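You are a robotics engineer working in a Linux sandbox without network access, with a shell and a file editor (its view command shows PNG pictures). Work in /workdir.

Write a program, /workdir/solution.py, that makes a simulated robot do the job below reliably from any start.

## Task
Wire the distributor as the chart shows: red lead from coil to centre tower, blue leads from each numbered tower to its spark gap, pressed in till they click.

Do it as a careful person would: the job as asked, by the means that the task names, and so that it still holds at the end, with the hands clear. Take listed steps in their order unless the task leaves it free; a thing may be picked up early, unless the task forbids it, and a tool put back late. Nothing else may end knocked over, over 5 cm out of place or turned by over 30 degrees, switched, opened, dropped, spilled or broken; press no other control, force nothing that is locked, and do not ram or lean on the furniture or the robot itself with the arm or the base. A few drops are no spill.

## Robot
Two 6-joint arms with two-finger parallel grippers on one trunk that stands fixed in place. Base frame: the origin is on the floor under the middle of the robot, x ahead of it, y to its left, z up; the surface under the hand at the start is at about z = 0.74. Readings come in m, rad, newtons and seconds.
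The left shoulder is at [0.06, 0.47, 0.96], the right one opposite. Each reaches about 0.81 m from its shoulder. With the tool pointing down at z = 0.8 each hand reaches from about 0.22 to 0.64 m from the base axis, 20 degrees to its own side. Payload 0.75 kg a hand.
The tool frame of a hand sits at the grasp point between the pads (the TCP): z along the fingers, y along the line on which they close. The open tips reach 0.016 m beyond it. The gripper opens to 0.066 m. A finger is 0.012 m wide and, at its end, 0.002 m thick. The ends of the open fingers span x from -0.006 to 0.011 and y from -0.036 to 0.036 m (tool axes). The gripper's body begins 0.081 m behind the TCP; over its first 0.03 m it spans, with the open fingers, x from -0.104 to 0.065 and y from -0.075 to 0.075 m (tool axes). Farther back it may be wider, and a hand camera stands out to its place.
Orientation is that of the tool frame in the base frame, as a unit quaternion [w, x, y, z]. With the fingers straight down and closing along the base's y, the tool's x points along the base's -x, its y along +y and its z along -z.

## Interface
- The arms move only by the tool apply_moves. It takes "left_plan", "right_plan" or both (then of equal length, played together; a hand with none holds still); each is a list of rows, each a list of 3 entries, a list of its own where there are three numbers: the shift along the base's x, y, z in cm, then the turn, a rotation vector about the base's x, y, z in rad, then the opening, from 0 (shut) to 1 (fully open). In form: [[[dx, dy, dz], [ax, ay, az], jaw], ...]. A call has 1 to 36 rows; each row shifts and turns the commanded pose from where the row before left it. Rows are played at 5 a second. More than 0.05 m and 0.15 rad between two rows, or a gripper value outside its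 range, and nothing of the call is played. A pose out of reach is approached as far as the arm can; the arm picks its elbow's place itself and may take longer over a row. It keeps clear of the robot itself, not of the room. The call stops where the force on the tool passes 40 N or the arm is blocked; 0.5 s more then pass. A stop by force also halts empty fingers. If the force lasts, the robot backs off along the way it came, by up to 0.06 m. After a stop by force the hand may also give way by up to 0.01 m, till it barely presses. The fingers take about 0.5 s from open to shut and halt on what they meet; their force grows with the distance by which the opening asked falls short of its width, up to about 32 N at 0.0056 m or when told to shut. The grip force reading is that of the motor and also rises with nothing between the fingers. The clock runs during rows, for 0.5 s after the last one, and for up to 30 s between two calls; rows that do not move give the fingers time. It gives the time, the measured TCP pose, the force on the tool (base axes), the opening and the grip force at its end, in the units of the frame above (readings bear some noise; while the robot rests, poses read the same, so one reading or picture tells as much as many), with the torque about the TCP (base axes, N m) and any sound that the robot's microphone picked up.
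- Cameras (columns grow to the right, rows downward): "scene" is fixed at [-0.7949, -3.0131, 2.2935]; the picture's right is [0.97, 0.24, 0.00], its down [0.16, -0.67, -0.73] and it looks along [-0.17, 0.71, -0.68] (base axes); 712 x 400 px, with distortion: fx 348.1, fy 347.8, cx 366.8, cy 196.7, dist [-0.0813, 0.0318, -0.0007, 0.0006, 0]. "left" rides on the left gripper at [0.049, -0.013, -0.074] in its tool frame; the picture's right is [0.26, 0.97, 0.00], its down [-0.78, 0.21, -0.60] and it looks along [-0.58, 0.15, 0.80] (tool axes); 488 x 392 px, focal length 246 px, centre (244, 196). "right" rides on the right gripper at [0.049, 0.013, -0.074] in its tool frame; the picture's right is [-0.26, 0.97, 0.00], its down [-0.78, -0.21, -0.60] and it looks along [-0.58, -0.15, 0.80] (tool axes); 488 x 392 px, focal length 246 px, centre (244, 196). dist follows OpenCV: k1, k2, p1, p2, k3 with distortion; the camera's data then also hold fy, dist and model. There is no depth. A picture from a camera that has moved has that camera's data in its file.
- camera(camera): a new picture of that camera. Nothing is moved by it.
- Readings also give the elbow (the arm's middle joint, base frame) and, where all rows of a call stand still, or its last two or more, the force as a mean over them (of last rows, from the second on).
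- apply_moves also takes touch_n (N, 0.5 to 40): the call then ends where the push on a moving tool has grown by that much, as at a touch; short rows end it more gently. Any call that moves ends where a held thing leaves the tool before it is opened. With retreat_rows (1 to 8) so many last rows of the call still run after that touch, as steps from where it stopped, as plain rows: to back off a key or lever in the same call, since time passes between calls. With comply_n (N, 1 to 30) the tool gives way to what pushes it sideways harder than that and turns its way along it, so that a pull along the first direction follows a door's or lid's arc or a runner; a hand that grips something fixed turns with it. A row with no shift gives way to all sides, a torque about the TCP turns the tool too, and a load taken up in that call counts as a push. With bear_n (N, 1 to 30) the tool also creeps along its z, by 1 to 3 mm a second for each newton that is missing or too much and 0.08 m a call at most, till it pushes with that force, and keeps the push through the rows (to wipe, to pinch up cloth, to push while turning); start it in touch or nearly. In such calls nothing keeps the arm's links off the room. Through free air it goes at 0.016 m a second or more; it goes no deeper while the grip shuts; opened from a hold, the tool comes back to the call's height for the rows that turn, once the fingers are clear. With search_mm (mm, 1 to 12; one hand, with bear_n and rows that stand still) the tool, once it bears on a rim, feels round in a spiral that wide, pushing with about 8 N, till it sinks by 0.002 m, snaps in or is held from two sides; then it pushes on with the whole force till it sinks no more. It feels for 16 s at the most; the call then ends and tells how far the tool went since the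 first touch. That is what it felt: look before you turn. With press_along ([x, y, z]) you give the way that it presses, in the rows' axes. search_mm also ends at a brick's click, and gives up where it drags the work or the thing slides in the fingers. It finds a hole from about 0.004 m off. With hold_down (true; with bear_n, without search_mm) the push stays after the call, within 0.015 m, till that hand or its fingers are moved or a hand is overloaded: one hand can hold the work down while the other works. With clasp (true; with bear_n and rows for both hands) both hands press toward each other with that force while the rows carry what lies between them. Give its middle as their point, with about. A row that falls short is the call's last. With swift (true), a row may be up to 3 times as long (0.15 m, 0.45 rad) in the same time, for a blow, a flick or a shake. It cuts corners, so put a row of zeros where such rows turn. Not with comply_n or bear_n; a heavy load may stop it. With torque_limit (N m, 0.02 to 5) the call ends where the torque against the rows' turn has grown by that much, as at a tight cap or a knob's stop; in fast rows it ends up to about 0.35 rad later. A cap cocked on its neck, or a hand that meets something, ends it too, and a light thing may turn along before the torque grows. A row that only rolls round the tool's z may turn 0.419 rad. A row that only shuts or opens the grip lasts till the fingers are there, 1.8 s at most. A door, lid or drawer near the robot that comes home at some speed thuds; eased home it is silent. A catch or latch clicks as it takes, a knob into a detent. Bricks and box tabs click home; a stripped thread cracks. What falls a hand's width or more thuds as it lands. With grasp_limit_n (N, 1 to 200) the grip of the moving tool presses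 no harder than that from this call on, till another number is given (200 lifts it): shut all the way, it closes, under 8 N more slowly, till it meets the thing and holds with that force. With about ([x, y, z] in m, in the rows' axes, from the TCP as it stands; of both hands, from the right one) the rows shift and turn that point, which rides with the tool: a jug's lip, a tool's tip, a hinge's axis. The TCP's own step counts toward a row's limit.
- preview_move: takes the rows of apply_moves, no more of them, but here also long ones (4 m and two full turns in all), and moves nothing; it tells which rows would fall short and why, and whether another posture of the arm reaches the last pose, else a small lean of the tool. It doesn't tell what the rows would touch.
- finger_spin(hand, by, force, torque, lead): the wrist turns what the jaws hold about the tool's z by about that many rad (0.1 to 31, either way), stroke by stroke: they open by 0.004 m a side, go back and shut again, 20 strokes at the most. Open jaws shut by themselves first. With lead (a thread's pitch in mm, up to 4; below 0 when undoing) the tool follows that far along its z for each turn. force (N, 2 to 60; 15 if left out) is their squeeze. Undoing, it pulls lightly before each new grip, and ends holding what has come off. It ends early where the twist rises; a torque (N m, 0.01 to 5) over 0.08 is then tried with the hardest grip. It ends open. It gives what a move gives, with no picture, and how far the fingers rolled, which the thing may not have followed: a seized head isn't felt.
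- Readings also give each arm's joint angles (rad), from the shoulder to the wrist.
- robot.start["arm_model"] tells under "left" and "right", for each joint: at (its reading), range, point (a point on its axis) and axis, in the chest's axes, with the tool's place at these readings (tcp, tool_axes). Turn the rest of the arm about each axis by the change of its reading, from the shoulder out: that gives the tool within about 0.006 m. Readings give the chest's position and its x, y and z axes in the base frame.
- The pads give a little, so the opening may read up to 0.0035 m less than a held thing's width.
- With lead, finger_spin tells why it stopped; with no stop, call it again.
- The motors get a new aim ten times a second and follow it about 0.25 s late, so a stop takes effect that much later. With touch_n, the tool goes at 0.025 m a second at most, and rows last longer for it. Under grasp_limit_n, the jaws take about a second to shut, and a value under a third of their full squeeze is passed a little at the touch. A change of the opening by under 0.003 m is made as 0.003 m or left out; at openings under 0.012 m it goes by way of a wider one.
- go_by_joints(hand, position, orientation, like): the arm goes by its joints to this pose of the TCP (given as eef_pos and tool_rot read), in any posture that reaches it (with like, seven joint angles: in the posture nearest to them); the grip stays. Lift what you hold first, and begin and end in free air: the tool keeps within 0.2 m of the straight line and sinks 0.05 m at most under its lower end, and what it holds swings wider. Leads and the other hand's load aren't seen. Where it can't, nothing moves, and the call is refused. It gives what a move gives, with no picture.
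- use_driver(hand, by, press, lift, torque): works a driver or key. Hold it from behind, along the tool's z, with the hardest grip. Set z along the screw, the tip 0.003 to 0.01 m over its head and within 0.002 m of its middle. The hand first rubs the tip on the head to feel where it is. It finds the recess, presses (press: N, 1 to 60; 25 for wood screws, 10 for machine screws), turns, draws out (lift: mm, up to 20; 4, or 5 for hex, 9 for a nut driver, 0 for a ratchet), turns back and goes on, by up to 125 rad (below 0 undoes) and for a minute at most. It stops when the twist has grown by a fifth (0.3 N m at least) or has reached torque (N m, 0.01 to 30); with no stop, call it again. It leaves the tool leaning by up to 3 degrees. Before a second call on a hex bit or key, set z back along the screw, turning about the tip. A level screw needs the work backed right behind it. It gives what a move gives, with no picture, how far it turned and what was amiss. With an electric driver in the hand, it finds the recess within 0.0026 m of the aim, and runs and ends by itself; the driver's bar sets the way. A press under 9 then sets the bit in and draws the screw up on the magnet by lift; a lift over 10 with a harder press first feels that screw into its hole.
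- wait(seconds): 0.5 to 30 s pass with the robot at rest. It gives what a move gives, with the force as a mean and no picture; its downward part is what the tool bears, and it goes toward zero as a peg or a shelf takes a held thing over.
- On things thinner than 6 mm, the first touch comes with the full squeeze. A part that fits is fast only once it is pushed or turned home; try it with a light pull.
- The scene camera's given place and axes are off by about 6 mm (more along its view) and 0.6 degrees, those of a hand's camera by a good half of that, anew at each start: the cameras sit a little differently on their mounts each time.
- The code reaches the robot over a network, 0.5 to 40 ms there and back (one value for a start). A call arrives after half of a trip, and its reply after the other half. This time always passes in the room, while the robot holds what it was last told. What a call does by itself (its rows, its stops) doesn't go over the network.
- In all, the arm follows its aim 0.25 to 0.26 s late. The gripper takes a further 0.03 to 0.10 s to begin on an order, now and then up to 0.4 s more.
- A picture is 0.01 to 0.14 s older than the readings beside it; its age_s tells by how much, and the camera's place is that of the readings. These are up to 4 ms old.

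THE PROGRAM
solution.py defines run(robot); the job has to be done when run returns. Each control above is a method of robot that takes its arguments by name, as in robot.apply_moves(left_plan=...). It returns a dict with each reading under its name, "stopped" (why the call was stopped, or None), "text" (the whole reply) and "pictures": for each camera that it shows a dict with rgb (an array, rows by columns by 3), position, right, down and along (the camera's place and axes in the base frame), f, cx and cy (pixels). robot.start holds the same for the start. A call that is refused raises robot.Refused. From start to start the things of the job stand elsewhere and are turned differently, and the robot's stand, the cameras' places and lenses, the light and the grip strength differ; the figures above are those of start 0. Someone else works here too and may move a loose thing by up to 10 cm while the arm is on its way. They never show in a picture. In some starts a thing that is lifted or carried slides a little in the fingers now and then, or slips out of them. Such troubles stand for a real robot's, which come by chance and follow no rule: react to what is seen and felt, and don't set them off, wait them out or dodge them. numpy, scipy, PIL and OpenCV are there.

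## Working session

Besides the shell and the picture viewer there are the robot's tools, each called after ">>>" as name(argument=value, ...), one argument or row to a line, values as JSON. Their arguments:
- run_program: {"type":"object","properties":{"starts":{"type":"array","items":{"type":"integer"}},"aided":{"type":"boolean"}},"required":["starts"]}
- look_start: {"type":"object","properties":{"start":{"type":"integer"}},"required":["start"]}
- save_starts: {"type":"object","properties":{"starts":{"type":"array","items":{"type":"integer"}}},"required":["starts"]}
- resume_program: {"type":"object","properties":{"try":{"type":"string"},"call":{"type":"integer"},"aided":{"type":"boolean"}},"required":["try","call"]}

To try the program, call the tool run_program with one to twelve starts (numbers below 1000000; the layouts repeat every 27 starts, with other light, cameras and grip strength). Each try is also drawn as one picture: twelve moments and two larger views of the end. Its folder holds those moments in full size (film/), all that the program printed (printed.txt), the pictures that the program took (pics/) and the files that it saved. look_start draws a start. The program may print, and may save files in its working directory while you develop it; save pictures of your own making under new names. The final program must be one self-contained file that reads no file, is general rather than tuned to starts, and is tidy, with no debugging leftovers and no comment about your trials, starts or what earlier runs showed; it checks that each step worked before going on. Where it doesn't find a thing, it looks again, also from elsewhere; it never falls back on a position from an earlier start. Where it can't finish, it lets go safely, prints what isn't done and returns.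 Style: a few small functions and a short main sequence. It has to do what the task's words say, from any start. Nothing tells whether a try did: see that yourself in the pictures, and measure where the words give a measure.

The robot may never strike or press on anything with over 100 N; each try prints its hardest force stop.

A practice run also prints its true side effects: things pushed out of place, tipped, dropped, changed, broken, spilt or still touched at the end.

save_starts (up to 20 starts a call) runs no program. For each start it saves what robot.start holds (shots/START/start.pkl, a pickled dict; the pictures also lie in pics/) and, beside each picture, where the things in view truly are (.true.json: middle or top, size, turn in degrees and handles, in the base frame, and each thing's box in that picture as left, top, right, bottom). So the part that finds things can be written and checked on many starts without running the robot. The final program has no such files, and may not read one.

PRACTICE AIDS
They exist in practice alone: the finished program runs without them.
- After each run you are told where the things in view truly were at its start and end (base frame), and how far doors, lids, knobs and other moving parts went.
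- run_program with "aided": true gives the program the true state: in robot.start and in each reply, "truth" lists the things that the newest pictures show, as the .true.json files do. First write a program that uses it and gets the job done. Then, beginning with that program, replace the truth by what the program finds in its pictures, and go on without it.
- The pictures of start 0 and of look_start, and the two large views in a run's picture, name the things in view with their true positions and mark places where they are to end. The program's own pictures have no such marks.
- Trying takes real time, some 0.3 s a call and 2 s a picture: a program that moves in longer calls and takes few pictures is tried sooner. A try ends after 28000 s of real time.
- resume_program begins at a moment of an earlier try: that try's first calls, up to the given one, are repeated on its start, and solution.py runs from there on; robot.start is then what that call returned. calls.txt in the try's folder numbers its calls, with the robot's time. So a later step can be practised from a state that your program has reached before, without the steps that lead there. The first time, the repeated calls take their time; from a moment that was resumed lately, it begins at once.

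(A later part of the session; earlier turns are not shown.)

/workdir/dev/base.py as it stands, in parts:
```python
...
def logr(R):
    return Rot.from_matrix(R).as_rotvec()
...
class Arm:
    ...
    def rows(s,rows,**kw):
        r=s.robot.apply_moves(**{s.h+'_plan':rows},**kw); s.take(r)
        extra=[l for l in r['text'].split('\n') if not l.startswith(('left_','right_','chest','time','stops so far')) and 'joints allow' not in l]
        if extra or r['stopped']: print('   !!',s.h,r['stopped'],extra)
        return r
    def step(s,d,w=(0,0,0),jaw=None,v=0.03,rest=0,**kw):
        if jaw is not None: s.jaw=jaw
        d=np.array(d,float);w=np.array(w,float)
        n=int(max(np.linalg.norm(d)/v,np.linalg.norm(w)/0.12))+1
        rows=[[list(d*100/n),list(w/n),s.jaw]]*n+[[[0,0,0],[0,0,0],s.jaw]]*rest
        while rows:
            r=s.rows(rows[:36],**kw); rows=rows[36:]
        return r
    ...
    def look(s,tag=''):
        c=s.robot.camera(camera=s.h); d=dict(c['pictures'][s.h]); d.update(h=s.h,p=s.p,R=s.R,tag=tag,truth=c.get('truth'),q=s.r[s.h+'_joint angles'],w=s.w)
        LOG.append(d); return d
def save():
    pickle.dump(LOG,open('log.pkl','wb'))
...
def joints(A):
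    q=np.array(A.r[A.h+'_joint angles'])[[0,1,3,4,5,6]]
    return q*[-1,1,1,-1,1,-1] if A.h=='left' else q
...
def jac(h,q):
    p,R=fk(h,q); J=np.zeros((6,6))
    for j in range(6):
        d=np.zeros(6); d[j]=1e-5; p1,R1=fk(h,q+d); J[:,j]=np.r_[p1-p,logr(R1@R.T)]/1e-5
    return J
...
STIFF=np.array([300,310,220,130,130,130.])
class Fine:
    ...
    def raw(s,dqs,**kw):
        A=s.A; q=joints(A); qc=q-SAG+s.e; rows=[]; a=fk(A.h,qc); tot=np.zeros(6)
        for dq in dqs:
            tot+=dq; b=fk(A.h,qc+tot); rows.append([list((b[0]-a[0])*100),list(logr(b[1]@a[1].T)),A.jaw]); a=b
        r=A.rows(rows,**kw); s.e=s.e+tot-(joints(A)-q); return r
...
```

```bash
cd /workdir && cat dev/e3.py && cat dev/show.py dev/zoom.py mont.py && cat runs/010_start4/printed.txt | head -80
```

```text
K=np.array([0.5294,0.0539,0.8849])
def boot(r):
    B=[t for t in r['truth'] if t['name']=='lead boot' and t['centre'][2]>0.885]
    return np.array(B[0]['centre']) if B else None
def run(robot):
    L=Arm(robot,'left');Rr=Arm(robot,'right')
    L.look('a'); F=Fine(L,[-.003,.015,.007,0,0,0]); r=F.shift([0,0,0.002]); print(r['truth'])
    for off in ([0,0],[1.5,0],[-1.5,0],[0,1.5],[0,-1.5],[3,0],[-3,0],[0,3],[0,-3]):
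        tgt=K+np.r_[np.array(off)/1000,0.027+0.004]
        for k in range(4):
            d=tgt-boot(r)
            if np.abs(d[:2]).max()<0.0008 and abs(d[2])<0.002: break
            p=L.p; r=F.shift(d); print('   want',d*1000,'got',(L.p-p)*1000,'true',(boot(r)-K)*1000)
        L.look(f'hover {off}')
        p=L.p; r=F.move([0,0.012/0.61,0,0,0,0],4); print(off,'down',(L.p-p)*1000,(boot(r)-K)*1000,L.F,F.e)
        L.look(f'down {off}')
        e=F.e.copy(); r=F.raw([np.array([0,-BAND[1]-e[1]-(p[2]-L.p[2])/0.61,0,0,0,0])/2]*2); print('   up',(L.p-p)*1000,(boot(r)-K)*1000,L.F,F.e)
    save()
import sys,glob,pickle,cv2,numpy as np
sys.path.insert(0,'/workdir')
from mont import mont
d=sys.argv[1] if len(sys.argv)>1 and sys.argv[1]!='-' else sorted(glob.glob('/workdir/runs/*'))[-1]
log=pickle.load(open(d+'/log.pkl','rb'))
a=int(sys.argv[2]) if len(sys.argv)>2 else 0
b=int(sys.argv[3]) if len(sys.argv)>3 else len(log)
cols=int(sys.argv[4]) if len(sys.argv)>4 else 4
sc=float(sys.argv[5]) if len(sys.argv)>5 else 0.8
ims=[]
for i in range(len(log))[a:b]:
    im=np.ascontiguousarray(log[i]['rgb'][::-1,::-1,::-1])
    cv2.putText(im,f"{i} {log[i]['h'][0]} {log[i]['tag']}",(3,16),0,0.55,(0,255,255),2); ims.append(im)
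mont(ims,'/workdir/pics/a.png',cols,sc); print(len(log))
import sys,glob,pickle,cv2,numpy as np
sys.path.insert(0,'/workdir')
from mont import mont
def crop(rgb,x0,y0,x1,y1,k,grid=20):
    im=np.ascontiguousarray(rgb[::-1,::-1,::-1])[y0:y1,x0:x1]
    im=cv2.resize(im,None,fx=k,fy=k,interpolation=cv2.INTER_CUBIC)
    for x in range((x0//grid+1)*grid,x1,grid):
        X=int((x-x0+.5)*k); cv2.line(im,(X,0),(X,8),(0,255,255)); cv2.putText(im,str(x),(X-12,20),0,0.4,(0,255,255))
    for y in range((y0//grid+1)*grid,y1,grid):
        Y=int((y-y0+.5)*k); cv2.line(im,(0,Y),(8,Y),(0,255,255)); cv2.putText(im,str(y),(10,Y+4),0,0.4,(0,255,255))
    return im
import sys,cv2,numpy as np
def mont(files,out,cols=4,scale=1.0):
    ims=[cv2.imread(f) if isinstance(f,str) else f for f in files]
    ims=[cv2.resize(i,None,fx=scale,fy=scale,interpolation=cv2.INTER_CUBIC if scale>1 else cv2.INTER_AREA) for i in ims]
    h=max(i.shape[0] for i in ims);w=max(i.shape[1] for i in ims)
    rows=(len(ims)+cols-1)//cols
    M=np.zeros((rows*h,cols*w,3),np.uint8)
    for k,i in enumerate(ims):
        M[k//cols*h:k//cols*h+i.shape[0],k%cols*w:k%cols*w+i.shape[1]]=i
    cv2.imwrite(out,M)
if __name__=="__main__":
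    mont(sys.argv[4:],sys.argv[1],int(sys.argv[2]),float(sys.argv[3]))
[{'name': 'red ignition lead', 'centre': [0.523, 0.008, 0.996], 'corners': [[0.53, 0.058, 0.94], [0.513, -0.037, 1.047], [0.513, -0.037, 1.047], [0.533, 0.054, 0.971]], 'top_z': 1.066}, {'name': 'lead boot', 'centre': [0.53, 0.059, 0.915], 'size': [0.016, 0.016, 0.054], 'yaw': -105.0, 'tilt': 2, 'foot_top_z': [0.888, 0.942]}, {'name': 'lead boot', 'centre': [0.523, 0.012, 0.878], 'size': [0.016, 0.016, 0.054], 'yaw': -104.0, 'tilt': 13, 'foot_top_z': [0.849, 0.906]}, {'name': 'blue ignition lead', 'centre': [0.467, 0.293, 0.744], 'corners': [[0.542, 0.321, 0.743], [0.368, 0.304, 0.748], [0.372, 0.261, 0.748], [0.552, 0.286, 0.743]], 'top_z': 0.748}, {'name': 'lead boot', 'centre': [0.343, 0.302, 0.748], 'size': [0.016, 0.016, 0.054], 'yaw': -84.0, 'tilt': 90, 'foot_top_z': [0.74, 0.756]}, {'name': 'lead boot', 'centre': [0.347, 0.258, 0.748], 'size': [0.016, 0.016, 0.054], 'yaw': -84.0, 'tilt': 90, 'foot_top_z': [0.74, 0.756]}, {'name': 'blue ignition lead', 'centre': [0.488, -0.337, 0.744], 'corners': [[0.404, -0.284, 0.748], [0.389, -0.326, 0.748], [0.563, -0.38, 0.743], [0.569, -0.344, 0.743]], 'top_z': 0.748}, {'name': 'blue ignition lead', 'centre': [0.484, -0.426, 0.744], 'corners': [[0.392, -0.388, 0.748], [0.385, -0.431, 0.748], [0.565, -0.455, 0.743], [0.565, -0.419, 0.743]], 'top_z': 0.748}, {'name': 'blue ignition lead', 'centre': [0.557, -0.509, 0.744], 'corners': [[0.461, -0.481, 0.748], [0.459, -0.525, 0.748], [0.641, -0.529, 0.743], [0.636, -0.493, 0.743]], 'top_z': 0.748}, {'name': 'wiring chart', 'centre': [0.721, 0.026, 0.873], 'size': [0.42, 0.193, 0.265], 'yaw': -74.0, 'tilt': 0, 'foot_top_z': [0.74, 1.005]}]
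   want [-0.6 -5.1  0.9] got [ 1.3 -3.5  3.2] true [ 2.6  1.1 33.1]
   want [-2.6 -1.1 -2.1] got [-2.8 -1.2 -2.6] true [-0.4  0.1 31.1]
[0, 0] down [ 0.6 -0.6 -7.3] [ 0.6  0.1 24.1] [-1.1  1.2  5.1] [-0.0014  0.0187  0.0098  0.004   0.004  -0.006 ]
   up [ 0.   0.  -3.2] [-0.4  0.1 27.1] [ 4.3 -4.6 -1.8] [-0.0014 -0.018   0.0068  0.008   0.004  -0.011 ]
   want [ 1.9 -0.1  3.9] got [ 1.5 -2.   4.3] true [ 1.6 -1.9 32.1]
   want [-0.1  1.9 -1.1] got [1.  2.4 0.8] true [ 2.6  1.1 33.1]
   want [-1.1 -1.1 -2.1] got [ 0.   0.2 -0.5] true [ 2.6  1.1 32.1]
   want [-1.1 -1.1 -1.1] got [-1.1 -1.1 -0.9] true [ 1.6  0.1 31.1]
[1.5, 0] down [-1.  -0.4 -8.1] [ 0.6  0.1 23.1] [-1.8  2.3  5.5] [-0.001   0.0207  0.0037  0.007   0.005  -0.02  ]
   up [-0.4  0.3  0.3] [ 0.6  0.1 31.1] [ 3.4 -4.2 -0.9] [-0.003  -0.0143  0.0027  0.006   0.001  -0.004 ]
   want [-2.1 -0.1 -0.1] got [-1.4  1.9 -2.6] true [-0.4  2.1 29.1]
   want [-1.1 -2.1  1.9] got [-2.2 -2.4  1.1] true [-3.4  0.1 30.1]
   want [ 1.9 -0.1  0.9] got [1.9 0.9 0.2] true [-1.4  1.1 30.1]
   want [-0.1 -1.1  0.9] got [-0.9 -2.4  0.2] true [-1.4 -1.9 30.1]
[-1.5, 0] down [ 0.3 -1.2 -3.5] [-1.4 -2.9 27.1] [-6.7  6.4  7.4] [ 0.0007  0.0257  0.0063  0.007  -0.005  -0.019 ]
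   up [ 0.4 -1.3 -3.2] [-1.4 -2.9 27.1] [ 0.   0.  -1.7] [ 0.0007 -0.0207  0.0083  0.014  -0.005  -0.023 ]
   want [1.4 4.4 3.9] got [2.1 2.  6.5] true [ 0.6 -0.9 33.1]
   want [-0.6  2.4 -2.1] got [ 0.3  2.6 -0.1] true [ 0.6  1.1 33.1]
   want [-0.6  0.4 -2.1] got [-1.   1.4 -2.3] true [-0.4  3.1 31.1]
   want [ 0.4 -1.6 -0.1] got [-0.2 -1.7 -0.1] true [-0.4  1.1 31.1]
[0, 1.5] down [ 0.4 -1.4 -6.5] [ 0.6  0.1 25.1] [0.3 0.4 1. ] [ 0.001   0.0207 -0.003  -0.012   0.      0.016 ]
   up [ 0.1 -2.8  1.1] [-0.4 -1.9 32.1] [ 2.9 -2.9 -1.8] [ 0.002  -0.0147 -0.002  -0.012  -0.002   0.019 ]
[0, -1.5] down [-0.6  0.1 -5.9] [-0.4 -0.9 27.1] [-1.9  2.5  4.5] [ 0.002   0.0257 -0.003  -0.005   0.      0.    ]
   up [-0.9  0.2 -1.5] [-1.4 -1.9 31.1] [ 1.  -1.7 -2.1] [ 0.002  -0.0157 -0.003   0.007   0.     -0.009 ]
   want [ 4.4  1.9 -0.1] got [2.5 2.  1. ] true [ 1.6  1.1 32.1]
   want [ 1.4 -1.1 -1.1] got [ 1.3 -1.4 -2.5] true [ 2.6 -0.9 29.1]
   want [0.4 0.9 1.9] got [ 1.1  1.4 -0.2] true [ 3.6  0.1 29.1]
[3, 0] down [ 0.3  0.7 -2.4] [ 3.6  2.1 27.1] [-3.8  3.7  8.5] [ 0.0024  0.0317  0.005  -0.008  -0.003   0.    ]
   up [ 0.4  0.9 -1.9] [ 4.6  2.1 27.1] [ 2.8 -2.3 -2.3] [ 0.0014 -0.0189  0.005  -0.004  -0.003   0.002 ]
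   want [-7.6 -2.1  3.9] got [-7.9 -5.5  8. ] true [-3.4 -3.9 35.1]
   want [ 0.4  3.9 -4.1] got [-1.4  2.5 -5. ] true [-5.4 -1.9 30.1]
   want [2.4 1.9 0.9] got [ 2.1  3.1 -1.4] true [-3.4  1.1 29.1]
   want [ 0.4 -1.1  1.9] got [ 0.4 -0.3  1.2] true [-2.4  1.1 30.1]
[-3, 0] down [-0.4 -1.3 -3. ] [-2.4  0.1 27.1] [-5.1  6.   7.2] [ 0.001   0.0257 -0.005  -0.01   -0.001  -0.001 ]
   up [-0.4 -1.  -0.6] [-3.4  0.1 29.1] [ 0.5 -0.5 -2.8] [-0.001  -0.0149 -0.003   0.002  -0.001  -0.011 ]
   want [3.4 2.9 1.9] got [5.2 3.7 5.9] true [ 2.6  4.1 35.1]
   want [-2.6 -1.1 -4.1] got [-1.3  0.9 -2.4] true [ 0.6  5.1 33.1]
   want [-0.6 -2.1 -2.1] got [-1.1 -0.7 -2.7] true [-0.4  4.1 30.1]
   want [ 0.4 -1.1  0.9] got [ 0.3 -2.8  0.3] true [ 0.6  2.1 30.1]
[0, 3] down [ 0.2 -1.6 -6.9] [ 0.6  0.1 24.1] [-0.7  2.6  2.7] [ 0.0004  0.0207  0.0017 -0.006   0.006   0.004 ]
   up [-0.1 -2.3 -2.7] [ 0.6 -0.9 28.1] [ 2.6 -3.2 -1.2] [ 0.0014 -0.0233  0.0087  0.003  -0.001   0.008 ]
   want [-0.6 -2.1  2.9] got [-1.4 -4.2  4.9] true [-1.4 -4.9 33.1]
   want [ 1.4  1.9 -2.1] got [ 0.6  3.4 -3.7] true [-0.4 -1.9 29.1]
   want [ 0.4 -1.1  1.9] got [-0.2 -0.1  2.6] true [-1.4 -1.9 31.1]
   want [ 1.4 -1.1 -0.1] got [ 1.9 -1.5  3.8] true [ 0.6 -2.9 36.1]
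[0, -3] down [-0.1 -0.3 -8.4] [ 0.6 -3.9 27.1] [-4.6  4.5  3.2] [ 0.003   0.0187 -0.0008  0.007   0.001  -0.013 ]
   up [ 0.8 -0.1 -0.4] [ 1.6 -3.9 35.1] [ 2.7 -4.2 -2.7] [ 0.002  -0.0168 -0.0008  0.007  -0.001  -0.007 ]
```

```bash
cd /workdir && python dev/show.py runs/004_start4 0 18 5 0.7 && cp pics/a.png pics/b.png && python dev/show.py runs/010_start4 0 9 3 1.0
```

```text
18
19
```

View /workdir/pics/b.png

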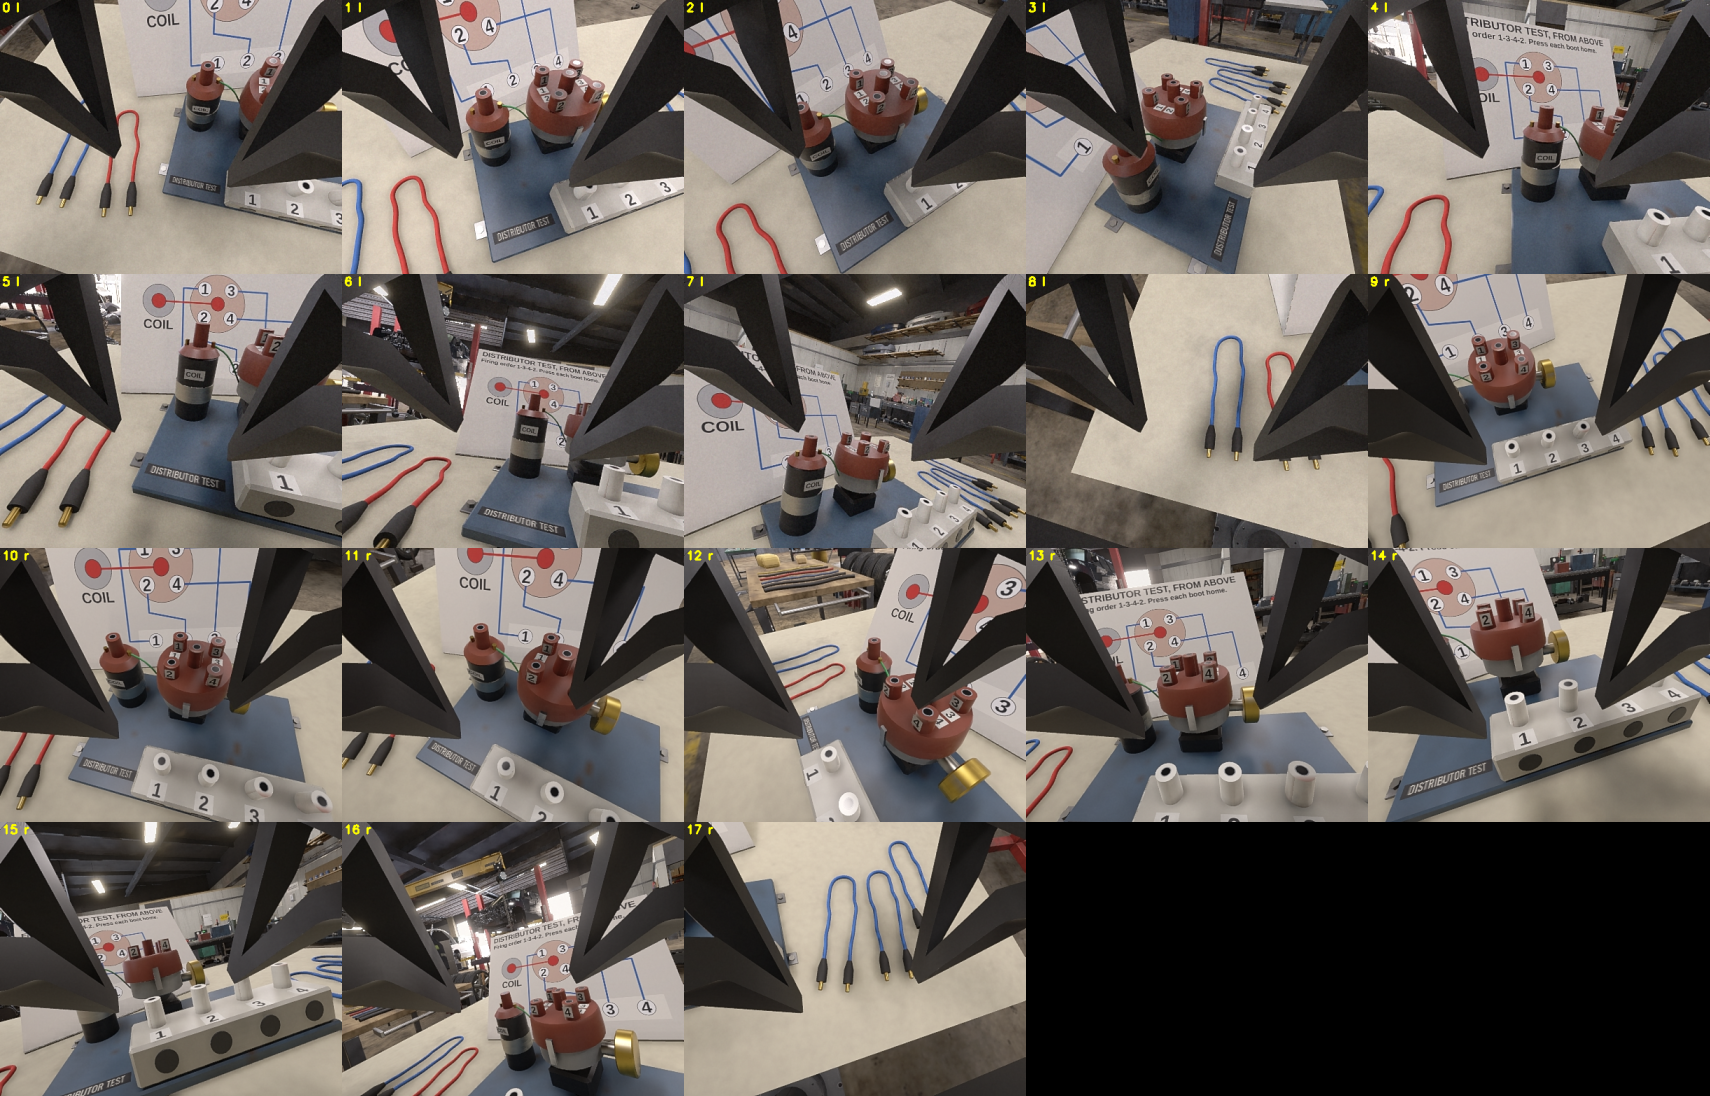

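View /workdir/pics/a.png

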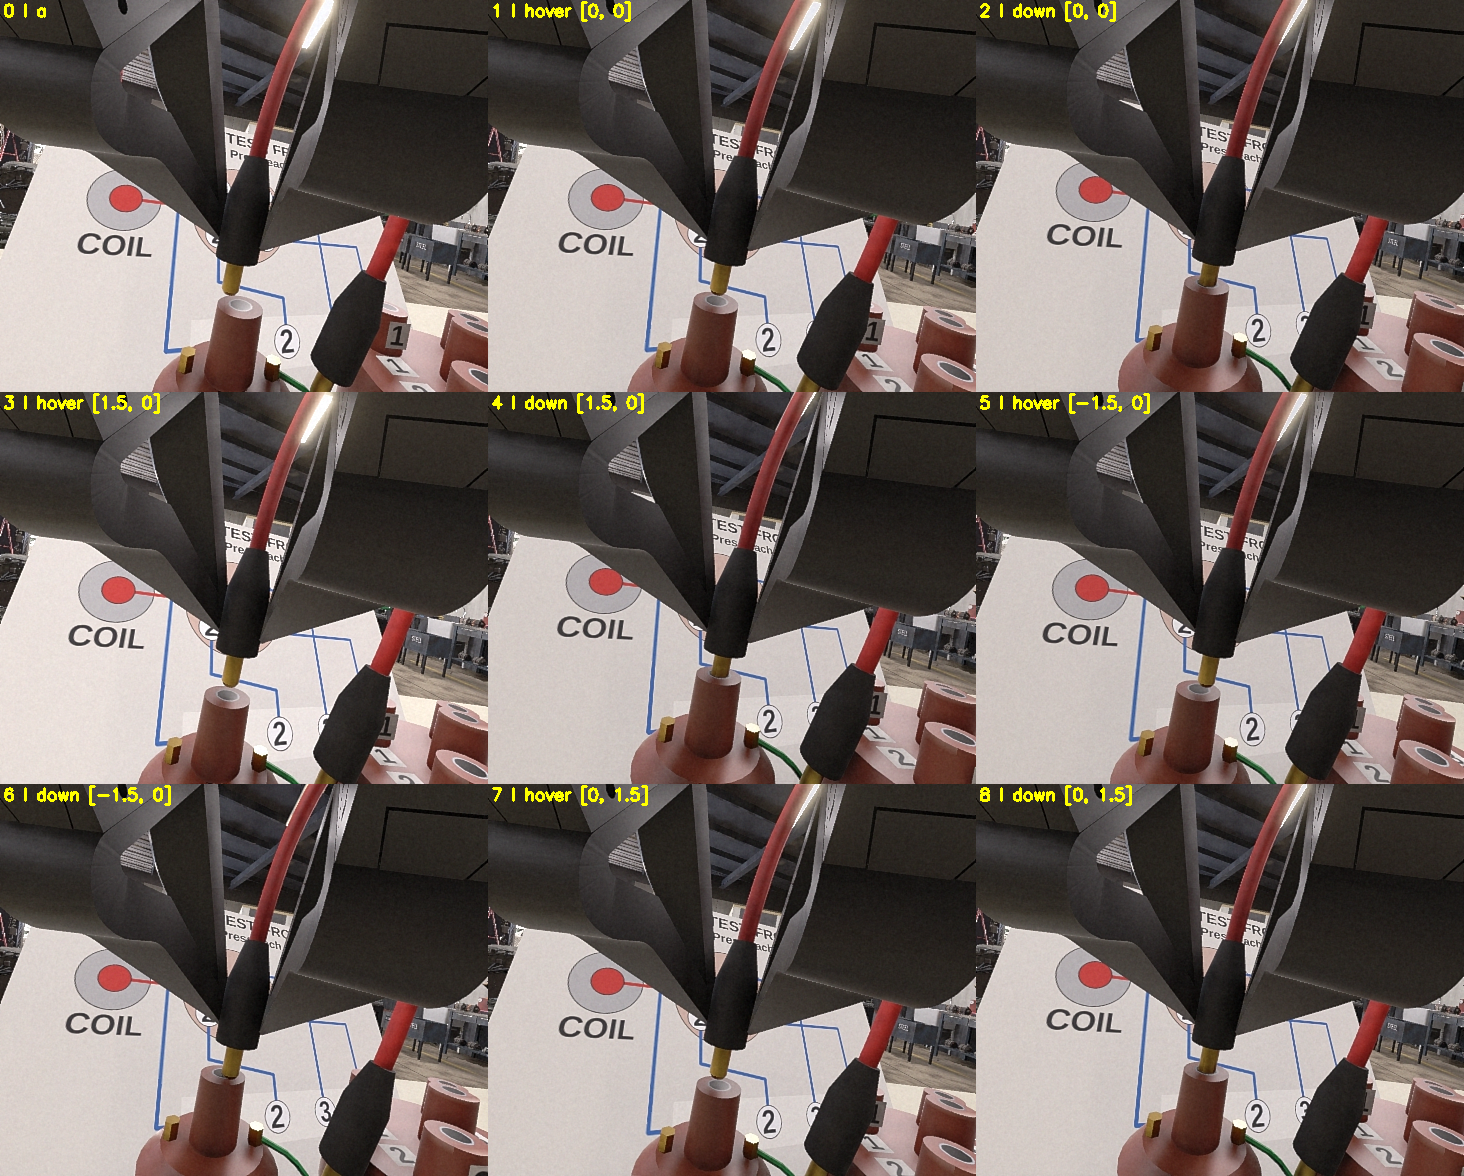

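```bash
cd /workdir && cat runs/010_start4/calls.txt | cut -c1-150 | head -50; cat dev/e2.py
```

```text
1 2.5 s apply_moves
2 2.5 s camera
3 7.5 s apply_moves
4 8.2 s apply_moves
5 9.3 s apply_moves
6 10.0 s apply_moves
7 10.0 s camera
8 10.0 s camera
9 12.6 s apply_moves
10 12.6 s camera
11 12.6 s camera
12 14.1 s apply_moves
13 14.1 s camera
14 15.2 s apply_moves
15 15.2 s camera
16 15.3 s camera
17 16.8 s apply_moves
18 16.8 s camera
19 16.8 s camera
20 22.2 s apply_moves
21 22.9 s apply_moves
22 22.9 s camera
23 24.9 s apply_moves
24 25.6 s apply_moves
25 25.6 s camera
26 27.4 s apply_moves
27 28.1 s apply_moves
28 28.1 s camera
29 28.1 s camera
30 28.8 s apply_moves
31 29.5 s apply_moves
32 29.5 s camera
33 30.5 s apply_moves
34 31.4 s apply_moves
35 32.3 s apply_moves
36 32.3 s camera
37 33.6 s apply_moves
38 33.6 s camera
39 34.8 s apply_moves
40 35.8 s apply_moves
41 36.7 s apply_moves
42 37.6 s apply_moves
43 38.5 s apply_moves
44 38.5 s camera
45 39.9 s apply_moves
46 39.9 s camera
47 40.8 s apply_moves
48 41.7 s apply_moves
49 42.6 s apply_moves
50 43.5 s apply_moves
def run(robot):
    L=Arm(robot,'left');Rr=Arm(robot,'right')
    print(fk('left',joints(L))[0],L.p,fk('right',joints(Rr))[0],Rr.p)
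    c=np.array([.349,.186,.748]); phi=38; R=toolR(15,phi)
    g=c+[0,0,0.0095]-R[:,2]*0-np.array([.966,.259,0])*(-0.007)
    L.go(g+[0,0,0.10],R,jaw=0.5); L.look('above')
    jgo(Rr,*watch(Rr,c+[0.03,0,0.06],90,-35,0.40))
    L.go(g+[0,0,0.03],R,it=2); L.look('above'); Rr.look('above'); st(L)
    L.step([0,0,-0.04],v=0.005,touch_n=5); st(L,'down'); L.look('down'); Rr.look('down')
    L.step([0,0,0],jaw=0,rest=3); st(L,'shut'); L.look('shut')
    L.go(L.p+[0,0,0.06]); st(L,'up'); L.look('up'); Rr.look('up')
    L.go(L.p+[0,0,0.12]); st(L,'up'); L.look('up'); Rr.look('up')
    K=np.array([0.5294,0.0539,0.8849])
    R2=toolR(-15,phi-90)
    tip=R.T@(c+0.027*np.array([-.966,-.259,0])-g); print(tip)
    jgo(L,np.array([0.4,0.15,0.98]),R2); st(L,'turned'); L.look('turned')
    jgo(Rr,*watch(Rr,K+[-0.02,0,0.02],80,-35,0.25)); Rr.look('turned')
    L.go(K+[0,0,0.03]-R2@tip,R2,it=2); st(L,'over'); L.look('over'); Rr.look('over')
    L.go(K+[0,0,0.008]-R2@tip,R2,it=2); st(L,'over'); L.look('over'); Rr.look('over')
    save()
```

```bash
cd /workdir && cat > dev/e5.py <<'EOF'
K=np.array([0.5294,0.0539,0.8849])
def boots(r):
    return [(list((np.array(t['centre'])-K).round(4)*1000),t['tilt'],t['yaw']) for t in r['truth'] if t['name']=='lead boot' and t['centre'][2]>0.78]
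def run(robot):
    L=Arm(robot,'left');Rr=Arm(robot,'right')
    L.look('a'); F=Fine(L,[-0.0014,0.0187,0.0098,0.004,0.004,-0.006])
    q=joints(L); J=jac('left',q); tau=J[:3].T@[0,0,-1.0]; print('tau',tau,'dq/N',tau/STIFF)
    p0=L.p; tot=np.zeros(6)
    for k in range(8):
        dq=np.array([0,0.002,0.002,0,0,0])*4; tot+=dq
        r=F.raw([dq/2]*2); print(k,(L.p-p0)*1000,L.F,boots(r),joints(L)-q)
        if k%2: L.look(f'press {k}')
        if 'click' in r['text']: break
    L.look('pressed'); Rr.look('pressed')
    r=F.raw([-F.e/3]*3); print('unload',(L.p-p0)*1000,L.F,boots(r),F.e)
    L.look('unloaded')
    r=L.step([0,0,0],jaw=0.45,rest=2); print('open',(L.p-p0)*1000,L.F,boots(r)); L.look('open')
    r=L.step(-0.05*L.R[:,2]); print('back',(L.p-p0)*1000,L.F,boots(r)); L.look('back'); Rr.look('back')
    r=robot.wait(seconds=3); print(boots(r)); L.look('wait')
    r=L.step(-0.05*L.R[:,2],jaw=1); print('back',(L.p-p0)*1000,L.F,boots(r)); L.look('back'); Rr.look('back')
    save()
EOF
cat dev/base.py dev/e5.py > solution.py
```

```text
(no output)
```

>>> resume_program(
  try="010_start4",
  call=37,
  aided=true,
)

```text
start 4: the program ran to its end; ended at 49 s after 27 calls; force stops 0; side effects: none; picture: runs/011_start4/film.png
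truly, at the start (base frame, m): red ignition lead middle [0.457, 0.191, 0.744]; lead boot middle [0.349, 0.186, 0.748], turned -75.0 degrees; lead boot middle [0.361, 0.143, 0.748], turned -75.0 degrees; blue ignition lead middle [0.467, 0.293, 0.744]; lead boot middle [0.343, 0.302, 0.748], turned -84.0 degrees; lead boot middle [0.347, 0.258, 0.748], turned -84.0 degrees; blue ignition lead middle [0.488, -0.337, 0.744]; lead boot middle [0.381, -0.276, 0.748], turned -110.0 degrees; lead boot middle [0.366, -0.317, 0.748], turned -110.0 degrees; blue ignition lead middle [0.484, -0.426, 0.744]; lead boot middle [0.367, -0.384, 0.748], turned -100.0 degrees; lead boot middle [0.36, -0.427, 0.748], turned -100.0 degrees; blue ignition lead middle [0.557, -0.509, 0.744]; lead boot middle [0.436, -0.48, 0.748], turned -93.0 degrees; lead boot middle [0.434, -0.524, 0.748], turned -93.0 degrees
truly, at the end (base frame, m): red ignition lead middle [0.517, 0.006, 0.984]; lead boot middle [0.529, 0.055, 0.902], turned -107.0 degrees; lead boot middle [0.517, 0.01, 0.866], turned -107.0 degrees; blue ignition lead middle [0.467, 0.293, 0.744]; lead boot middle [0.343, 0.302, 0.748], turned -84.0 degrees; lead boot middle [0.347, 0.258, 0.748], turned -84.0 degrees; blue ignition lead middle [0.488, -0.337, 0.744]; blue ignition lead middle [0.484, -0.426, 0.744]; blue ignition lead middle [0.557, -0.509, 0.744]; wiring chart middle [0.721, 0.026, 0.873], turned -74.0 degrees
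.1)], 3, -105.0), ([np.float64(-8.4), np.float64(-48.9), np.float64(-18.9)], 13, -105.0)] [-0.001  0.007  0.002  0.01  -0.001  0.   ]
2 [-0.2 -0.5 -4.4] [ 6.6 -5.2 12.2] [([np.float64(0.6), np.float64(0.1), np.float64(19.099999999999998)], 3, -106.0), ([np.float64(-9.4), np.float64(-47.9), np.float64(-18.9)], 13, -105.0)] [ 0.     0.007  0.005  0.015 -0.008  0.002]
3 [-0.4 -0.5 -4.9] [ 5.5 -5.3 16.1] [([np.float64(0.6), np.float64(0.1), np.float64(19.099999999999998)], 3, -106.0), ([np.float64(-9.4), np.float64(-47.9), np.float64(-18.9)], 13, -105.0)] [-0.001  0.007  0.009  0.029 -0.01  -0.01 ]
4 [-0.3 -0.3 -5.2] [ 9.2 -7.8 19. ] [([np.float64(0.6), np.float64(0.1), np.float64(19.099999999999998)], 3, -106.0), ([np.float64(-10.4), np.float64(-47.9), np.float64(-19.900000000000002)], 13, -105.0)] [ 0.     0.007  0.009  0.028 -0.012 -0.007]
5 [-0.4 -0.2 -5.6] [ 7.2 -6.8 21. ] [([np.float64(0.6), np.float64(0.1), np.float64(18.1)], 3, -106.0), ([np.float64(-9.4), np.float64(-47.9), np.float64(-19.900000000000002)], 13, -106.0)] [-0.001  0.007  0.012  0.035 -0.012 -0.019]
6 [-0.7 -0.3 -6.7] [11.2 -9.2 27.9] [([np.float64(-0.4), np.float64(0.1), np.float64(17.1)], 3, -107.0), ([np.float64(-11.4), np.float64(-47.9), np.float64(-20.9)], 13, -106.0)] [ 0.     0.007  0.017  0.042 -0.019 -0.012]
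7 [-1.   0.  -7.2] [ 8.7 -6.  25.5] [([np.float64(-0.4), np.float64(0.1), np.float64(17.1)], 3, -107.0), ([np.float64(-13.4), np.float64(-45.900000000000006), np.float64(-19.900000000000002)], 13, -107.0)] [ 0.     0.007  0.017  0.036 -0.019 -0.01 ]
unload [-0.8  0.4 -6.7] [0.7 0.6 2.1] [([np.float64(-0.4), np.float64(0.1), np.float64(17.1)], 3, -107.0), ([np.float64(-14.4), np.float64(-44.900000000000006), np.float64(-19.900000000000002)], 13, -107.0)] [-0.002  0.002  0.     0.     0.     0.004]
open [-2.  -1.  -6.3] [-0.6  0.1  1.2] [([np.float64(-0.4), np.float64(1.1), np.float64(17.1)], 2, -107.0), ([np.float64(-11.4), np.float64(-42.9), np.float64(-18.9)], 13, -107.0)]
back [-40.3   7.5  17.1] [ 4.1 -4.  -1.9] [([np.float64(-0.4), np.float64(1.1), np.float64(17.1)], 2, -107.0), ([np.float64(-12.4), np.float64(-43.9), np.float64(-18.9)], 12, -107.0)]
[([np.float64(-0.4), np.float64(1.1), np.float64(17.1)], 2, -107.0), ([np.float64(-12.4), np.float64(-43.9), np.float64(-18.9)], 12, -107.0)]
back [-75.9  17.8  52. ] [ 3.1 -3.8 -1.4] [([np.float64(-0.4), np.float64(1.1), np.float64(17.1)], 2, -107.0), ([np.float64(-12.4), np.float64(-43.9), np.float64(-18.9)], 12, -107.0)]
```

```bash
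cd /workdir && cut -c1-260 runs/011_start4/printed.txt | head -8; python dev/show.py - 0 15 4 0.9
```

```text
tau [ 0.      0.6152  0.3974 -0.0821  0.0305  0.    ] dq/N [ 0.      0.002   0.0018 -0.0006  0.0002  0.    ]
0 [ 0.  -0.3 -1. ] [ 2.9 -2.2  6.8] [([np.float64(0.6), np.float64(0.1), np.float64(22.1)], 3, -105.0), ([np.float64(-7.4), np.float64(-46.9), np.float64(-13.899999999999999)], 13, -104.0)] [ 0.     0.004  0.     0.005 -0.001  0.005]
1 [-0.2 -0.2 -3.6] [ 4.9 -3.8  7.9] [([np.float64(0.6), np.float64(0.1), np.float64(20.1)], 3, -105.0), ([np.float64(-8.4), np.float64(-48.9), np.float64(-18.9)], 13, -105.0)] [-0.001  0.007  0.002  0.01  -0.001  0.   ]
2 [-0.2 -0.5 -4.4] [ 6.6 -5.2 12.2] [([np.float64(0.6), np.float64(0.1), np.float64(19.099999999999998)], 3, -106.0), ([np.float64(-9.4), np.float64(-47.9), np.float64(-18.9)], 13, -105.0)] [ 0.     0.007  0.005  0.015 -0.008  0.002]
3 [-0.4 -0.5 -4.9] [ 5.5 -5.3 16.1] [([np.float64(0.6), np.float64(0.1), np.float64(19.099999999999998)], 3, -106.0), ([np.float64(-9.4), np.float64(-47.9), np.float64(-18.9)], 13, -105.0)] [-0.001  0.007  0.009  0.029 -0.01  -0.01 ]
4 [-0.3 -0.3 -5.2] [ 9.2 -7.8 19. ] [([np.float64(0.6), np.float64(0.1), np.float64(19.099999999999998)], 3, -106.0), ([np.float64(-10.4), np.float64(-47.9), np.float64(-19.900000000000002)], 13, -105.0)] [ 0.     0.007  0.009  0.028 -0.012 -0.007]
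5 [-0.4 -0.2 -5.6] [ 7.2 -6.8 21. ] [([np.float64(0.6), np.float64(0.1), np.float64(18.1)], 3, -106.0), ([np.float64(-9.4), np.float64(-47.9), np.float64(-19.900000000000002)], 13, -106.0)] [-0.001  0.007  0.012  0.035 -0.012 -0.019]
6 [-0.7 -0.3 -6.7] [11.2 -9.2 27.9] [([np.float64(-0.4), np.float64(0.1), np.float64(17.1)], 3, -107.0), ([np.float64(-11.4), np.float64(-47.9), np.float64(-20.9)], 13, -106.0)] [ 0.     0.007  0.017  0.042 -0.019 -0.012]
14
```

View /workdir/pics/a.png

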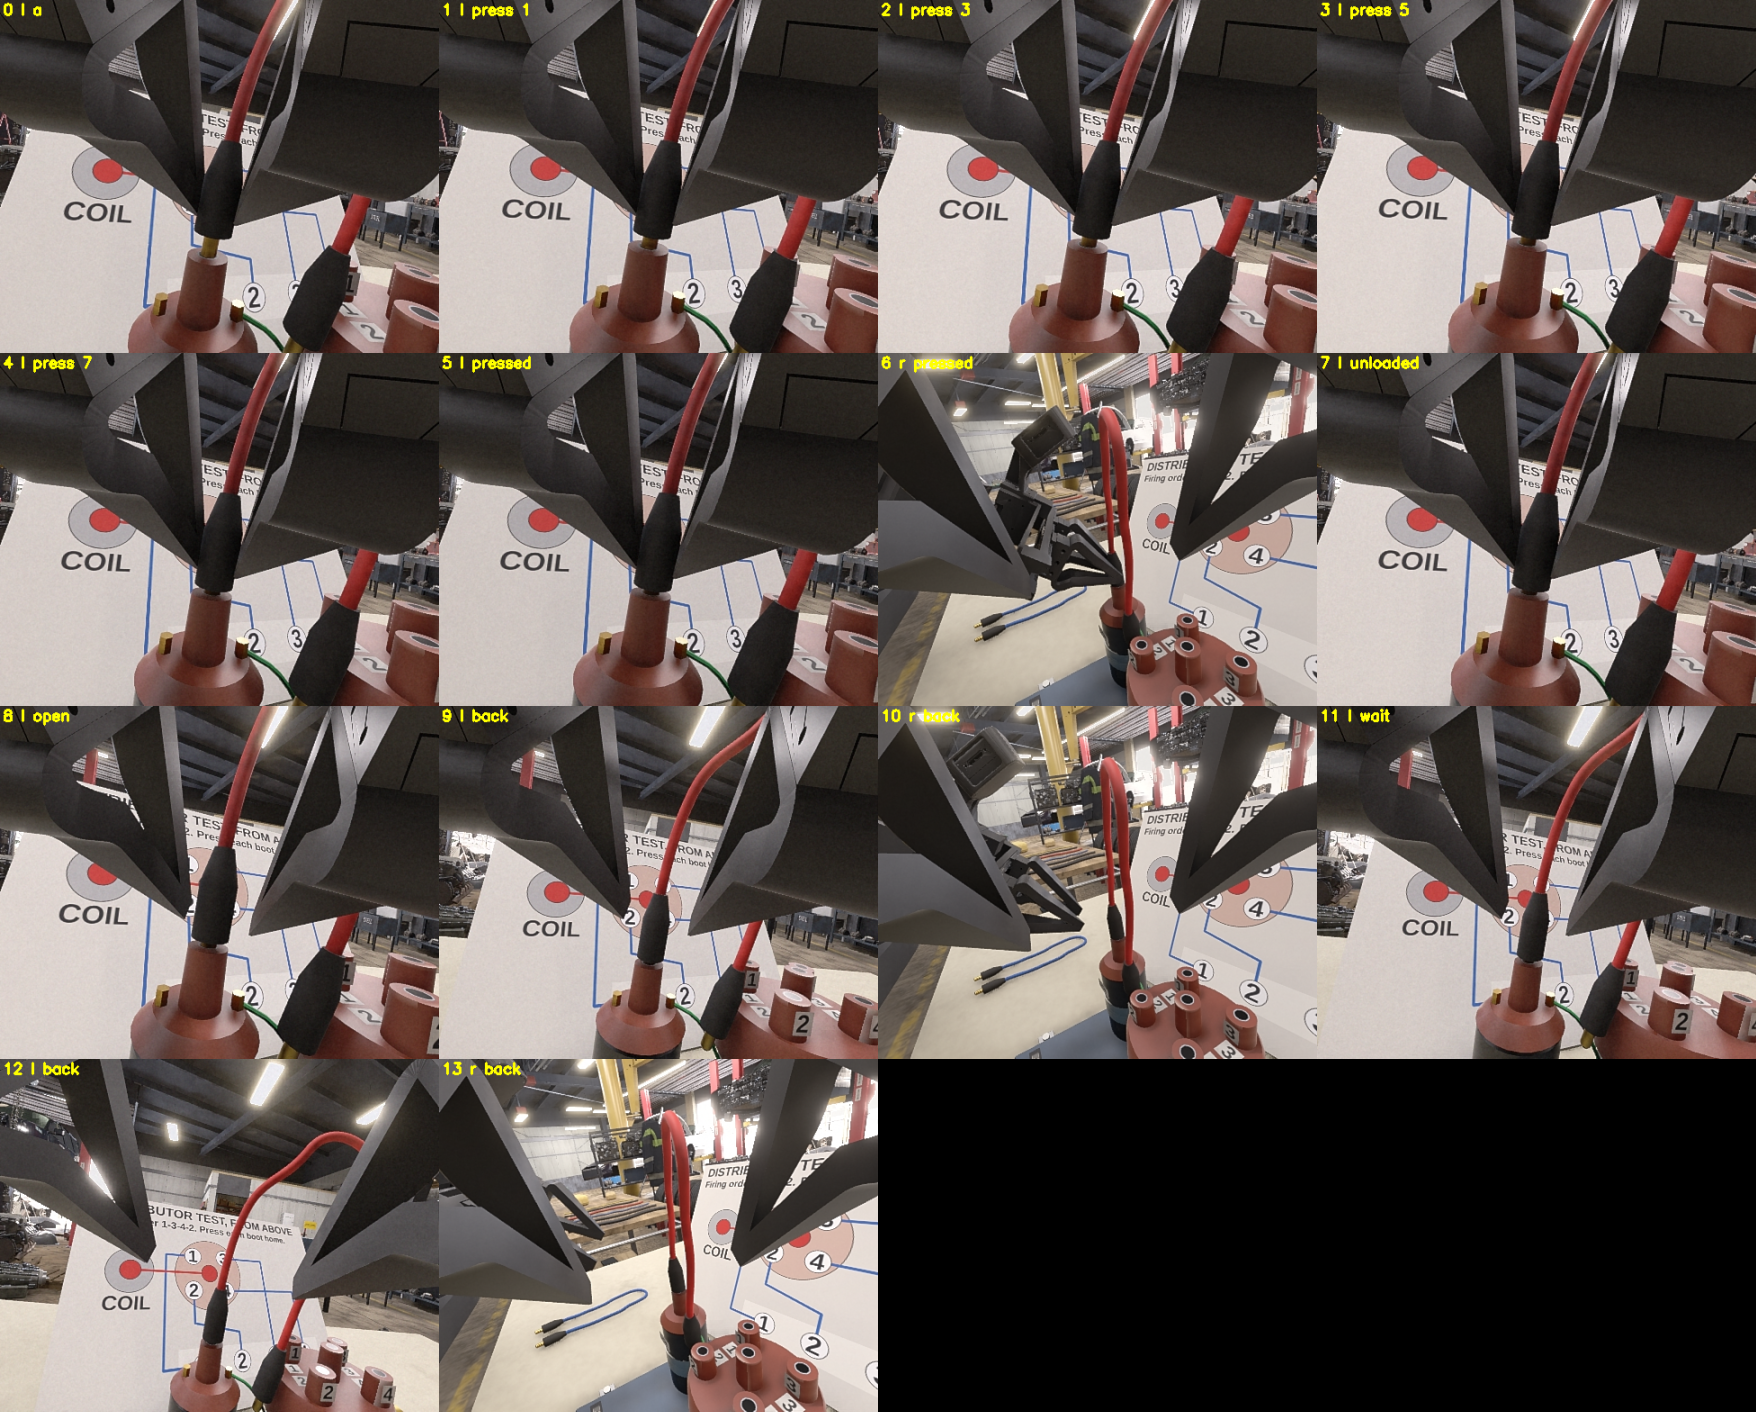

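```bash
cd /workdir && cat > dev/e5.py <<'EOF'
K=np.array([0.5294,0.0539,0.8849])
def boots(r):
    return [str((np.array(t['centre'])-K).round(4)*1000)+f" {t['tilt']} {t['yaw']}" for t in r['truth'] if t['name']=='lead boot' and t['centre'][2]>0.88]
def run(robot):
    L=Arm(robot,'left');Rr=Arm(robot,'right')
    L.look('a'); q=joints(L); p0=L.p
    for n in (10,18,25,30):
        r=L.rows([[[0,0,0],[0,0,0],0]]*12,bear_n=n,press_along=[0,0,-1],hold_down=True); print(n,r['time'],(L.p-p0)*1000,L.F,boots(r),joints(L)-q)
        L.look(f'press {n}')
        if 'click' in r['text']: break
    L.look('pressed'); Rr.look('pressed')
    save()
EOF
cat dev/base.py dev/e5.py > solution.py
```

```text
(no output)
```

>>> resume_program(
  try="010_start4",
  call=37,
  aided=true,
)

```text
start 4: the program ran to its end; ended at 44 s after 11 calls; force stops 1, the hardest at 41 N; side effects: wj lead a is still touched; picture: runs/012_start4/film.png
truly, at the start (base frame, m): red ignition lead middle [0.457, 0.191, 0.744]; lead boot middle [0.349, 0.186, 0.748], turned -75.0 degrees; lead boot middle [0.361, 0.143, 0.748], turned -75.0 degrees; blue ignition lead middle [0.467, 0.293, 0.744]; lead boot middle [0.343, 0.302, 0.748], turned -84.0 degrees; lead boot middle [0.347, 0.258, 0.748], turned -84.0 degrees; blue ignition lead middle [0.488, -0.337, 0.744]; lead boot middle [0.381, -0.276, 0.748], turned -110.0 degrees; lead boot middle [0.366, -0.317, 0.748], turned -110.0 degrees; blue ignition lead middle [0.484, -0.426, 0.744]; lead boot middle [0.367, -0.384, 0.748], turned -100.0 degrees; lead boot middle [0.36, -0.427, 0.748], turned -100.0 degrees; blue ignition lead middle [0.557, -0.509, 0.744]; lead boot middle [0.436, -0.48, 0.748],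 turned -93.0 degrees; lead boot middle [0.434, -0.524, 0.748], turned -93.0 degrees
truly, at the end (base frame, m): red ignition lead middle [0.537, -0.001, 0.983]; lead boot middle [0.532, 0.054, 0.904], turned -107.0 degrees; lead boot middle [0.532, 0.004, 0.865], turned -104.0 degrees; blue ignition lead middle [0.467, 0.293, 0.744]; lead boot middle [0.343, 0.302, 0.748], turned -84.0 degrees; lead boot middle [0.347, 0.258, 0.748], turned -84.0 degrees; blue ignition lead middle [0.488, -0.337, 0.744]; blue ignition lead middle [0.484, -0.426, 0.744]; blue ignition lead middle [0.557, -0.509, 0.744]; wiring chart middle [0.721, 0.026, 0.873], turned -74.0 degrees
10 36.6 [ 0.3 -0.7 -1.3] [-4.6  4.3  8.9] ['[ 0.6 -0.9 22.1] 3 -106.0'] [-0.001  0.005  0.002  0.022 -0.001 -0.012]
18 39.5 [ 1.1 -1.2 -4.9] [-13.7  11.1  18.2] ['[ 1.6 -0.9 19.1] 5 -107.0'] [-0.003  0.014  0.005  0.061 -0.007 -0.052]
25 42.5 [ 2.4 -1.3 -6. ] [-20.1  18.4  25.1] ['[ 2.6 -0.9 19.1] 6 -107.0'] [-0.003  0.016  0.014  0.11  -0.012 -0.11 ]
   !! left stopped in row 3 (left hand): the force on the tool passed its limit at 41 N (the readings are from after the stop); the commanded pose is now the measured one ['stopped in row 3 (left hand): the force on the tool passed its limit at 41 N (the readings are from after the stop); the commanded pose is now the measured one']
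30 43.6 [ 2.2 -0.2 -5.3] [-5.2  4.2  4.5] ['[ 2.6  0.1 19.1] 6 -107.0'] [-0.003  0.014  0.016  0.11  -0.008 -0.122]
```

```bash
cd /workdir && cat > dev/e5.py <<'EOF'
K=np.array([0.5294,0.0539,0.8849])
def boots(r):
    return [str((np.array(t['centre'])-K).round(4)*1000)+f" {t['tilt']} {t['yaw']}" for t in r['truth'] if t['name']=='lead boot' and t['centre'][2]>0.85]
def run(robot):
    L=Arm(robot,'left');Rr=Arm(robot,'right')
    L.look('a'); F=Fine(L,[-0.0014,0.0187,0.0098,0.004,0.004,-0.006])
    q=joints(L); p0=L.p; R0=L.R
    for k in range(14):
        dq=np.array([0,0.0026,0.0015,0,0,0])*3
        r=F.raw([dq/2]*2+[0*dq]*3); print(k,((L.p-p0)*1000).round(1),r['left_mean force'],boots(r),F.e[1:3],np.degrees(logr(L.R@R0.T)).round(1))
        if k%2: L.look(f'press {k}')
        if 'click' in r['text'] or r['stopped']: break
    L.look('pressed'); Rr.look('pressed')
    save()
EOF
cat dev/base.py dev/e5.py > solution.py
```

```text
(no output)
```

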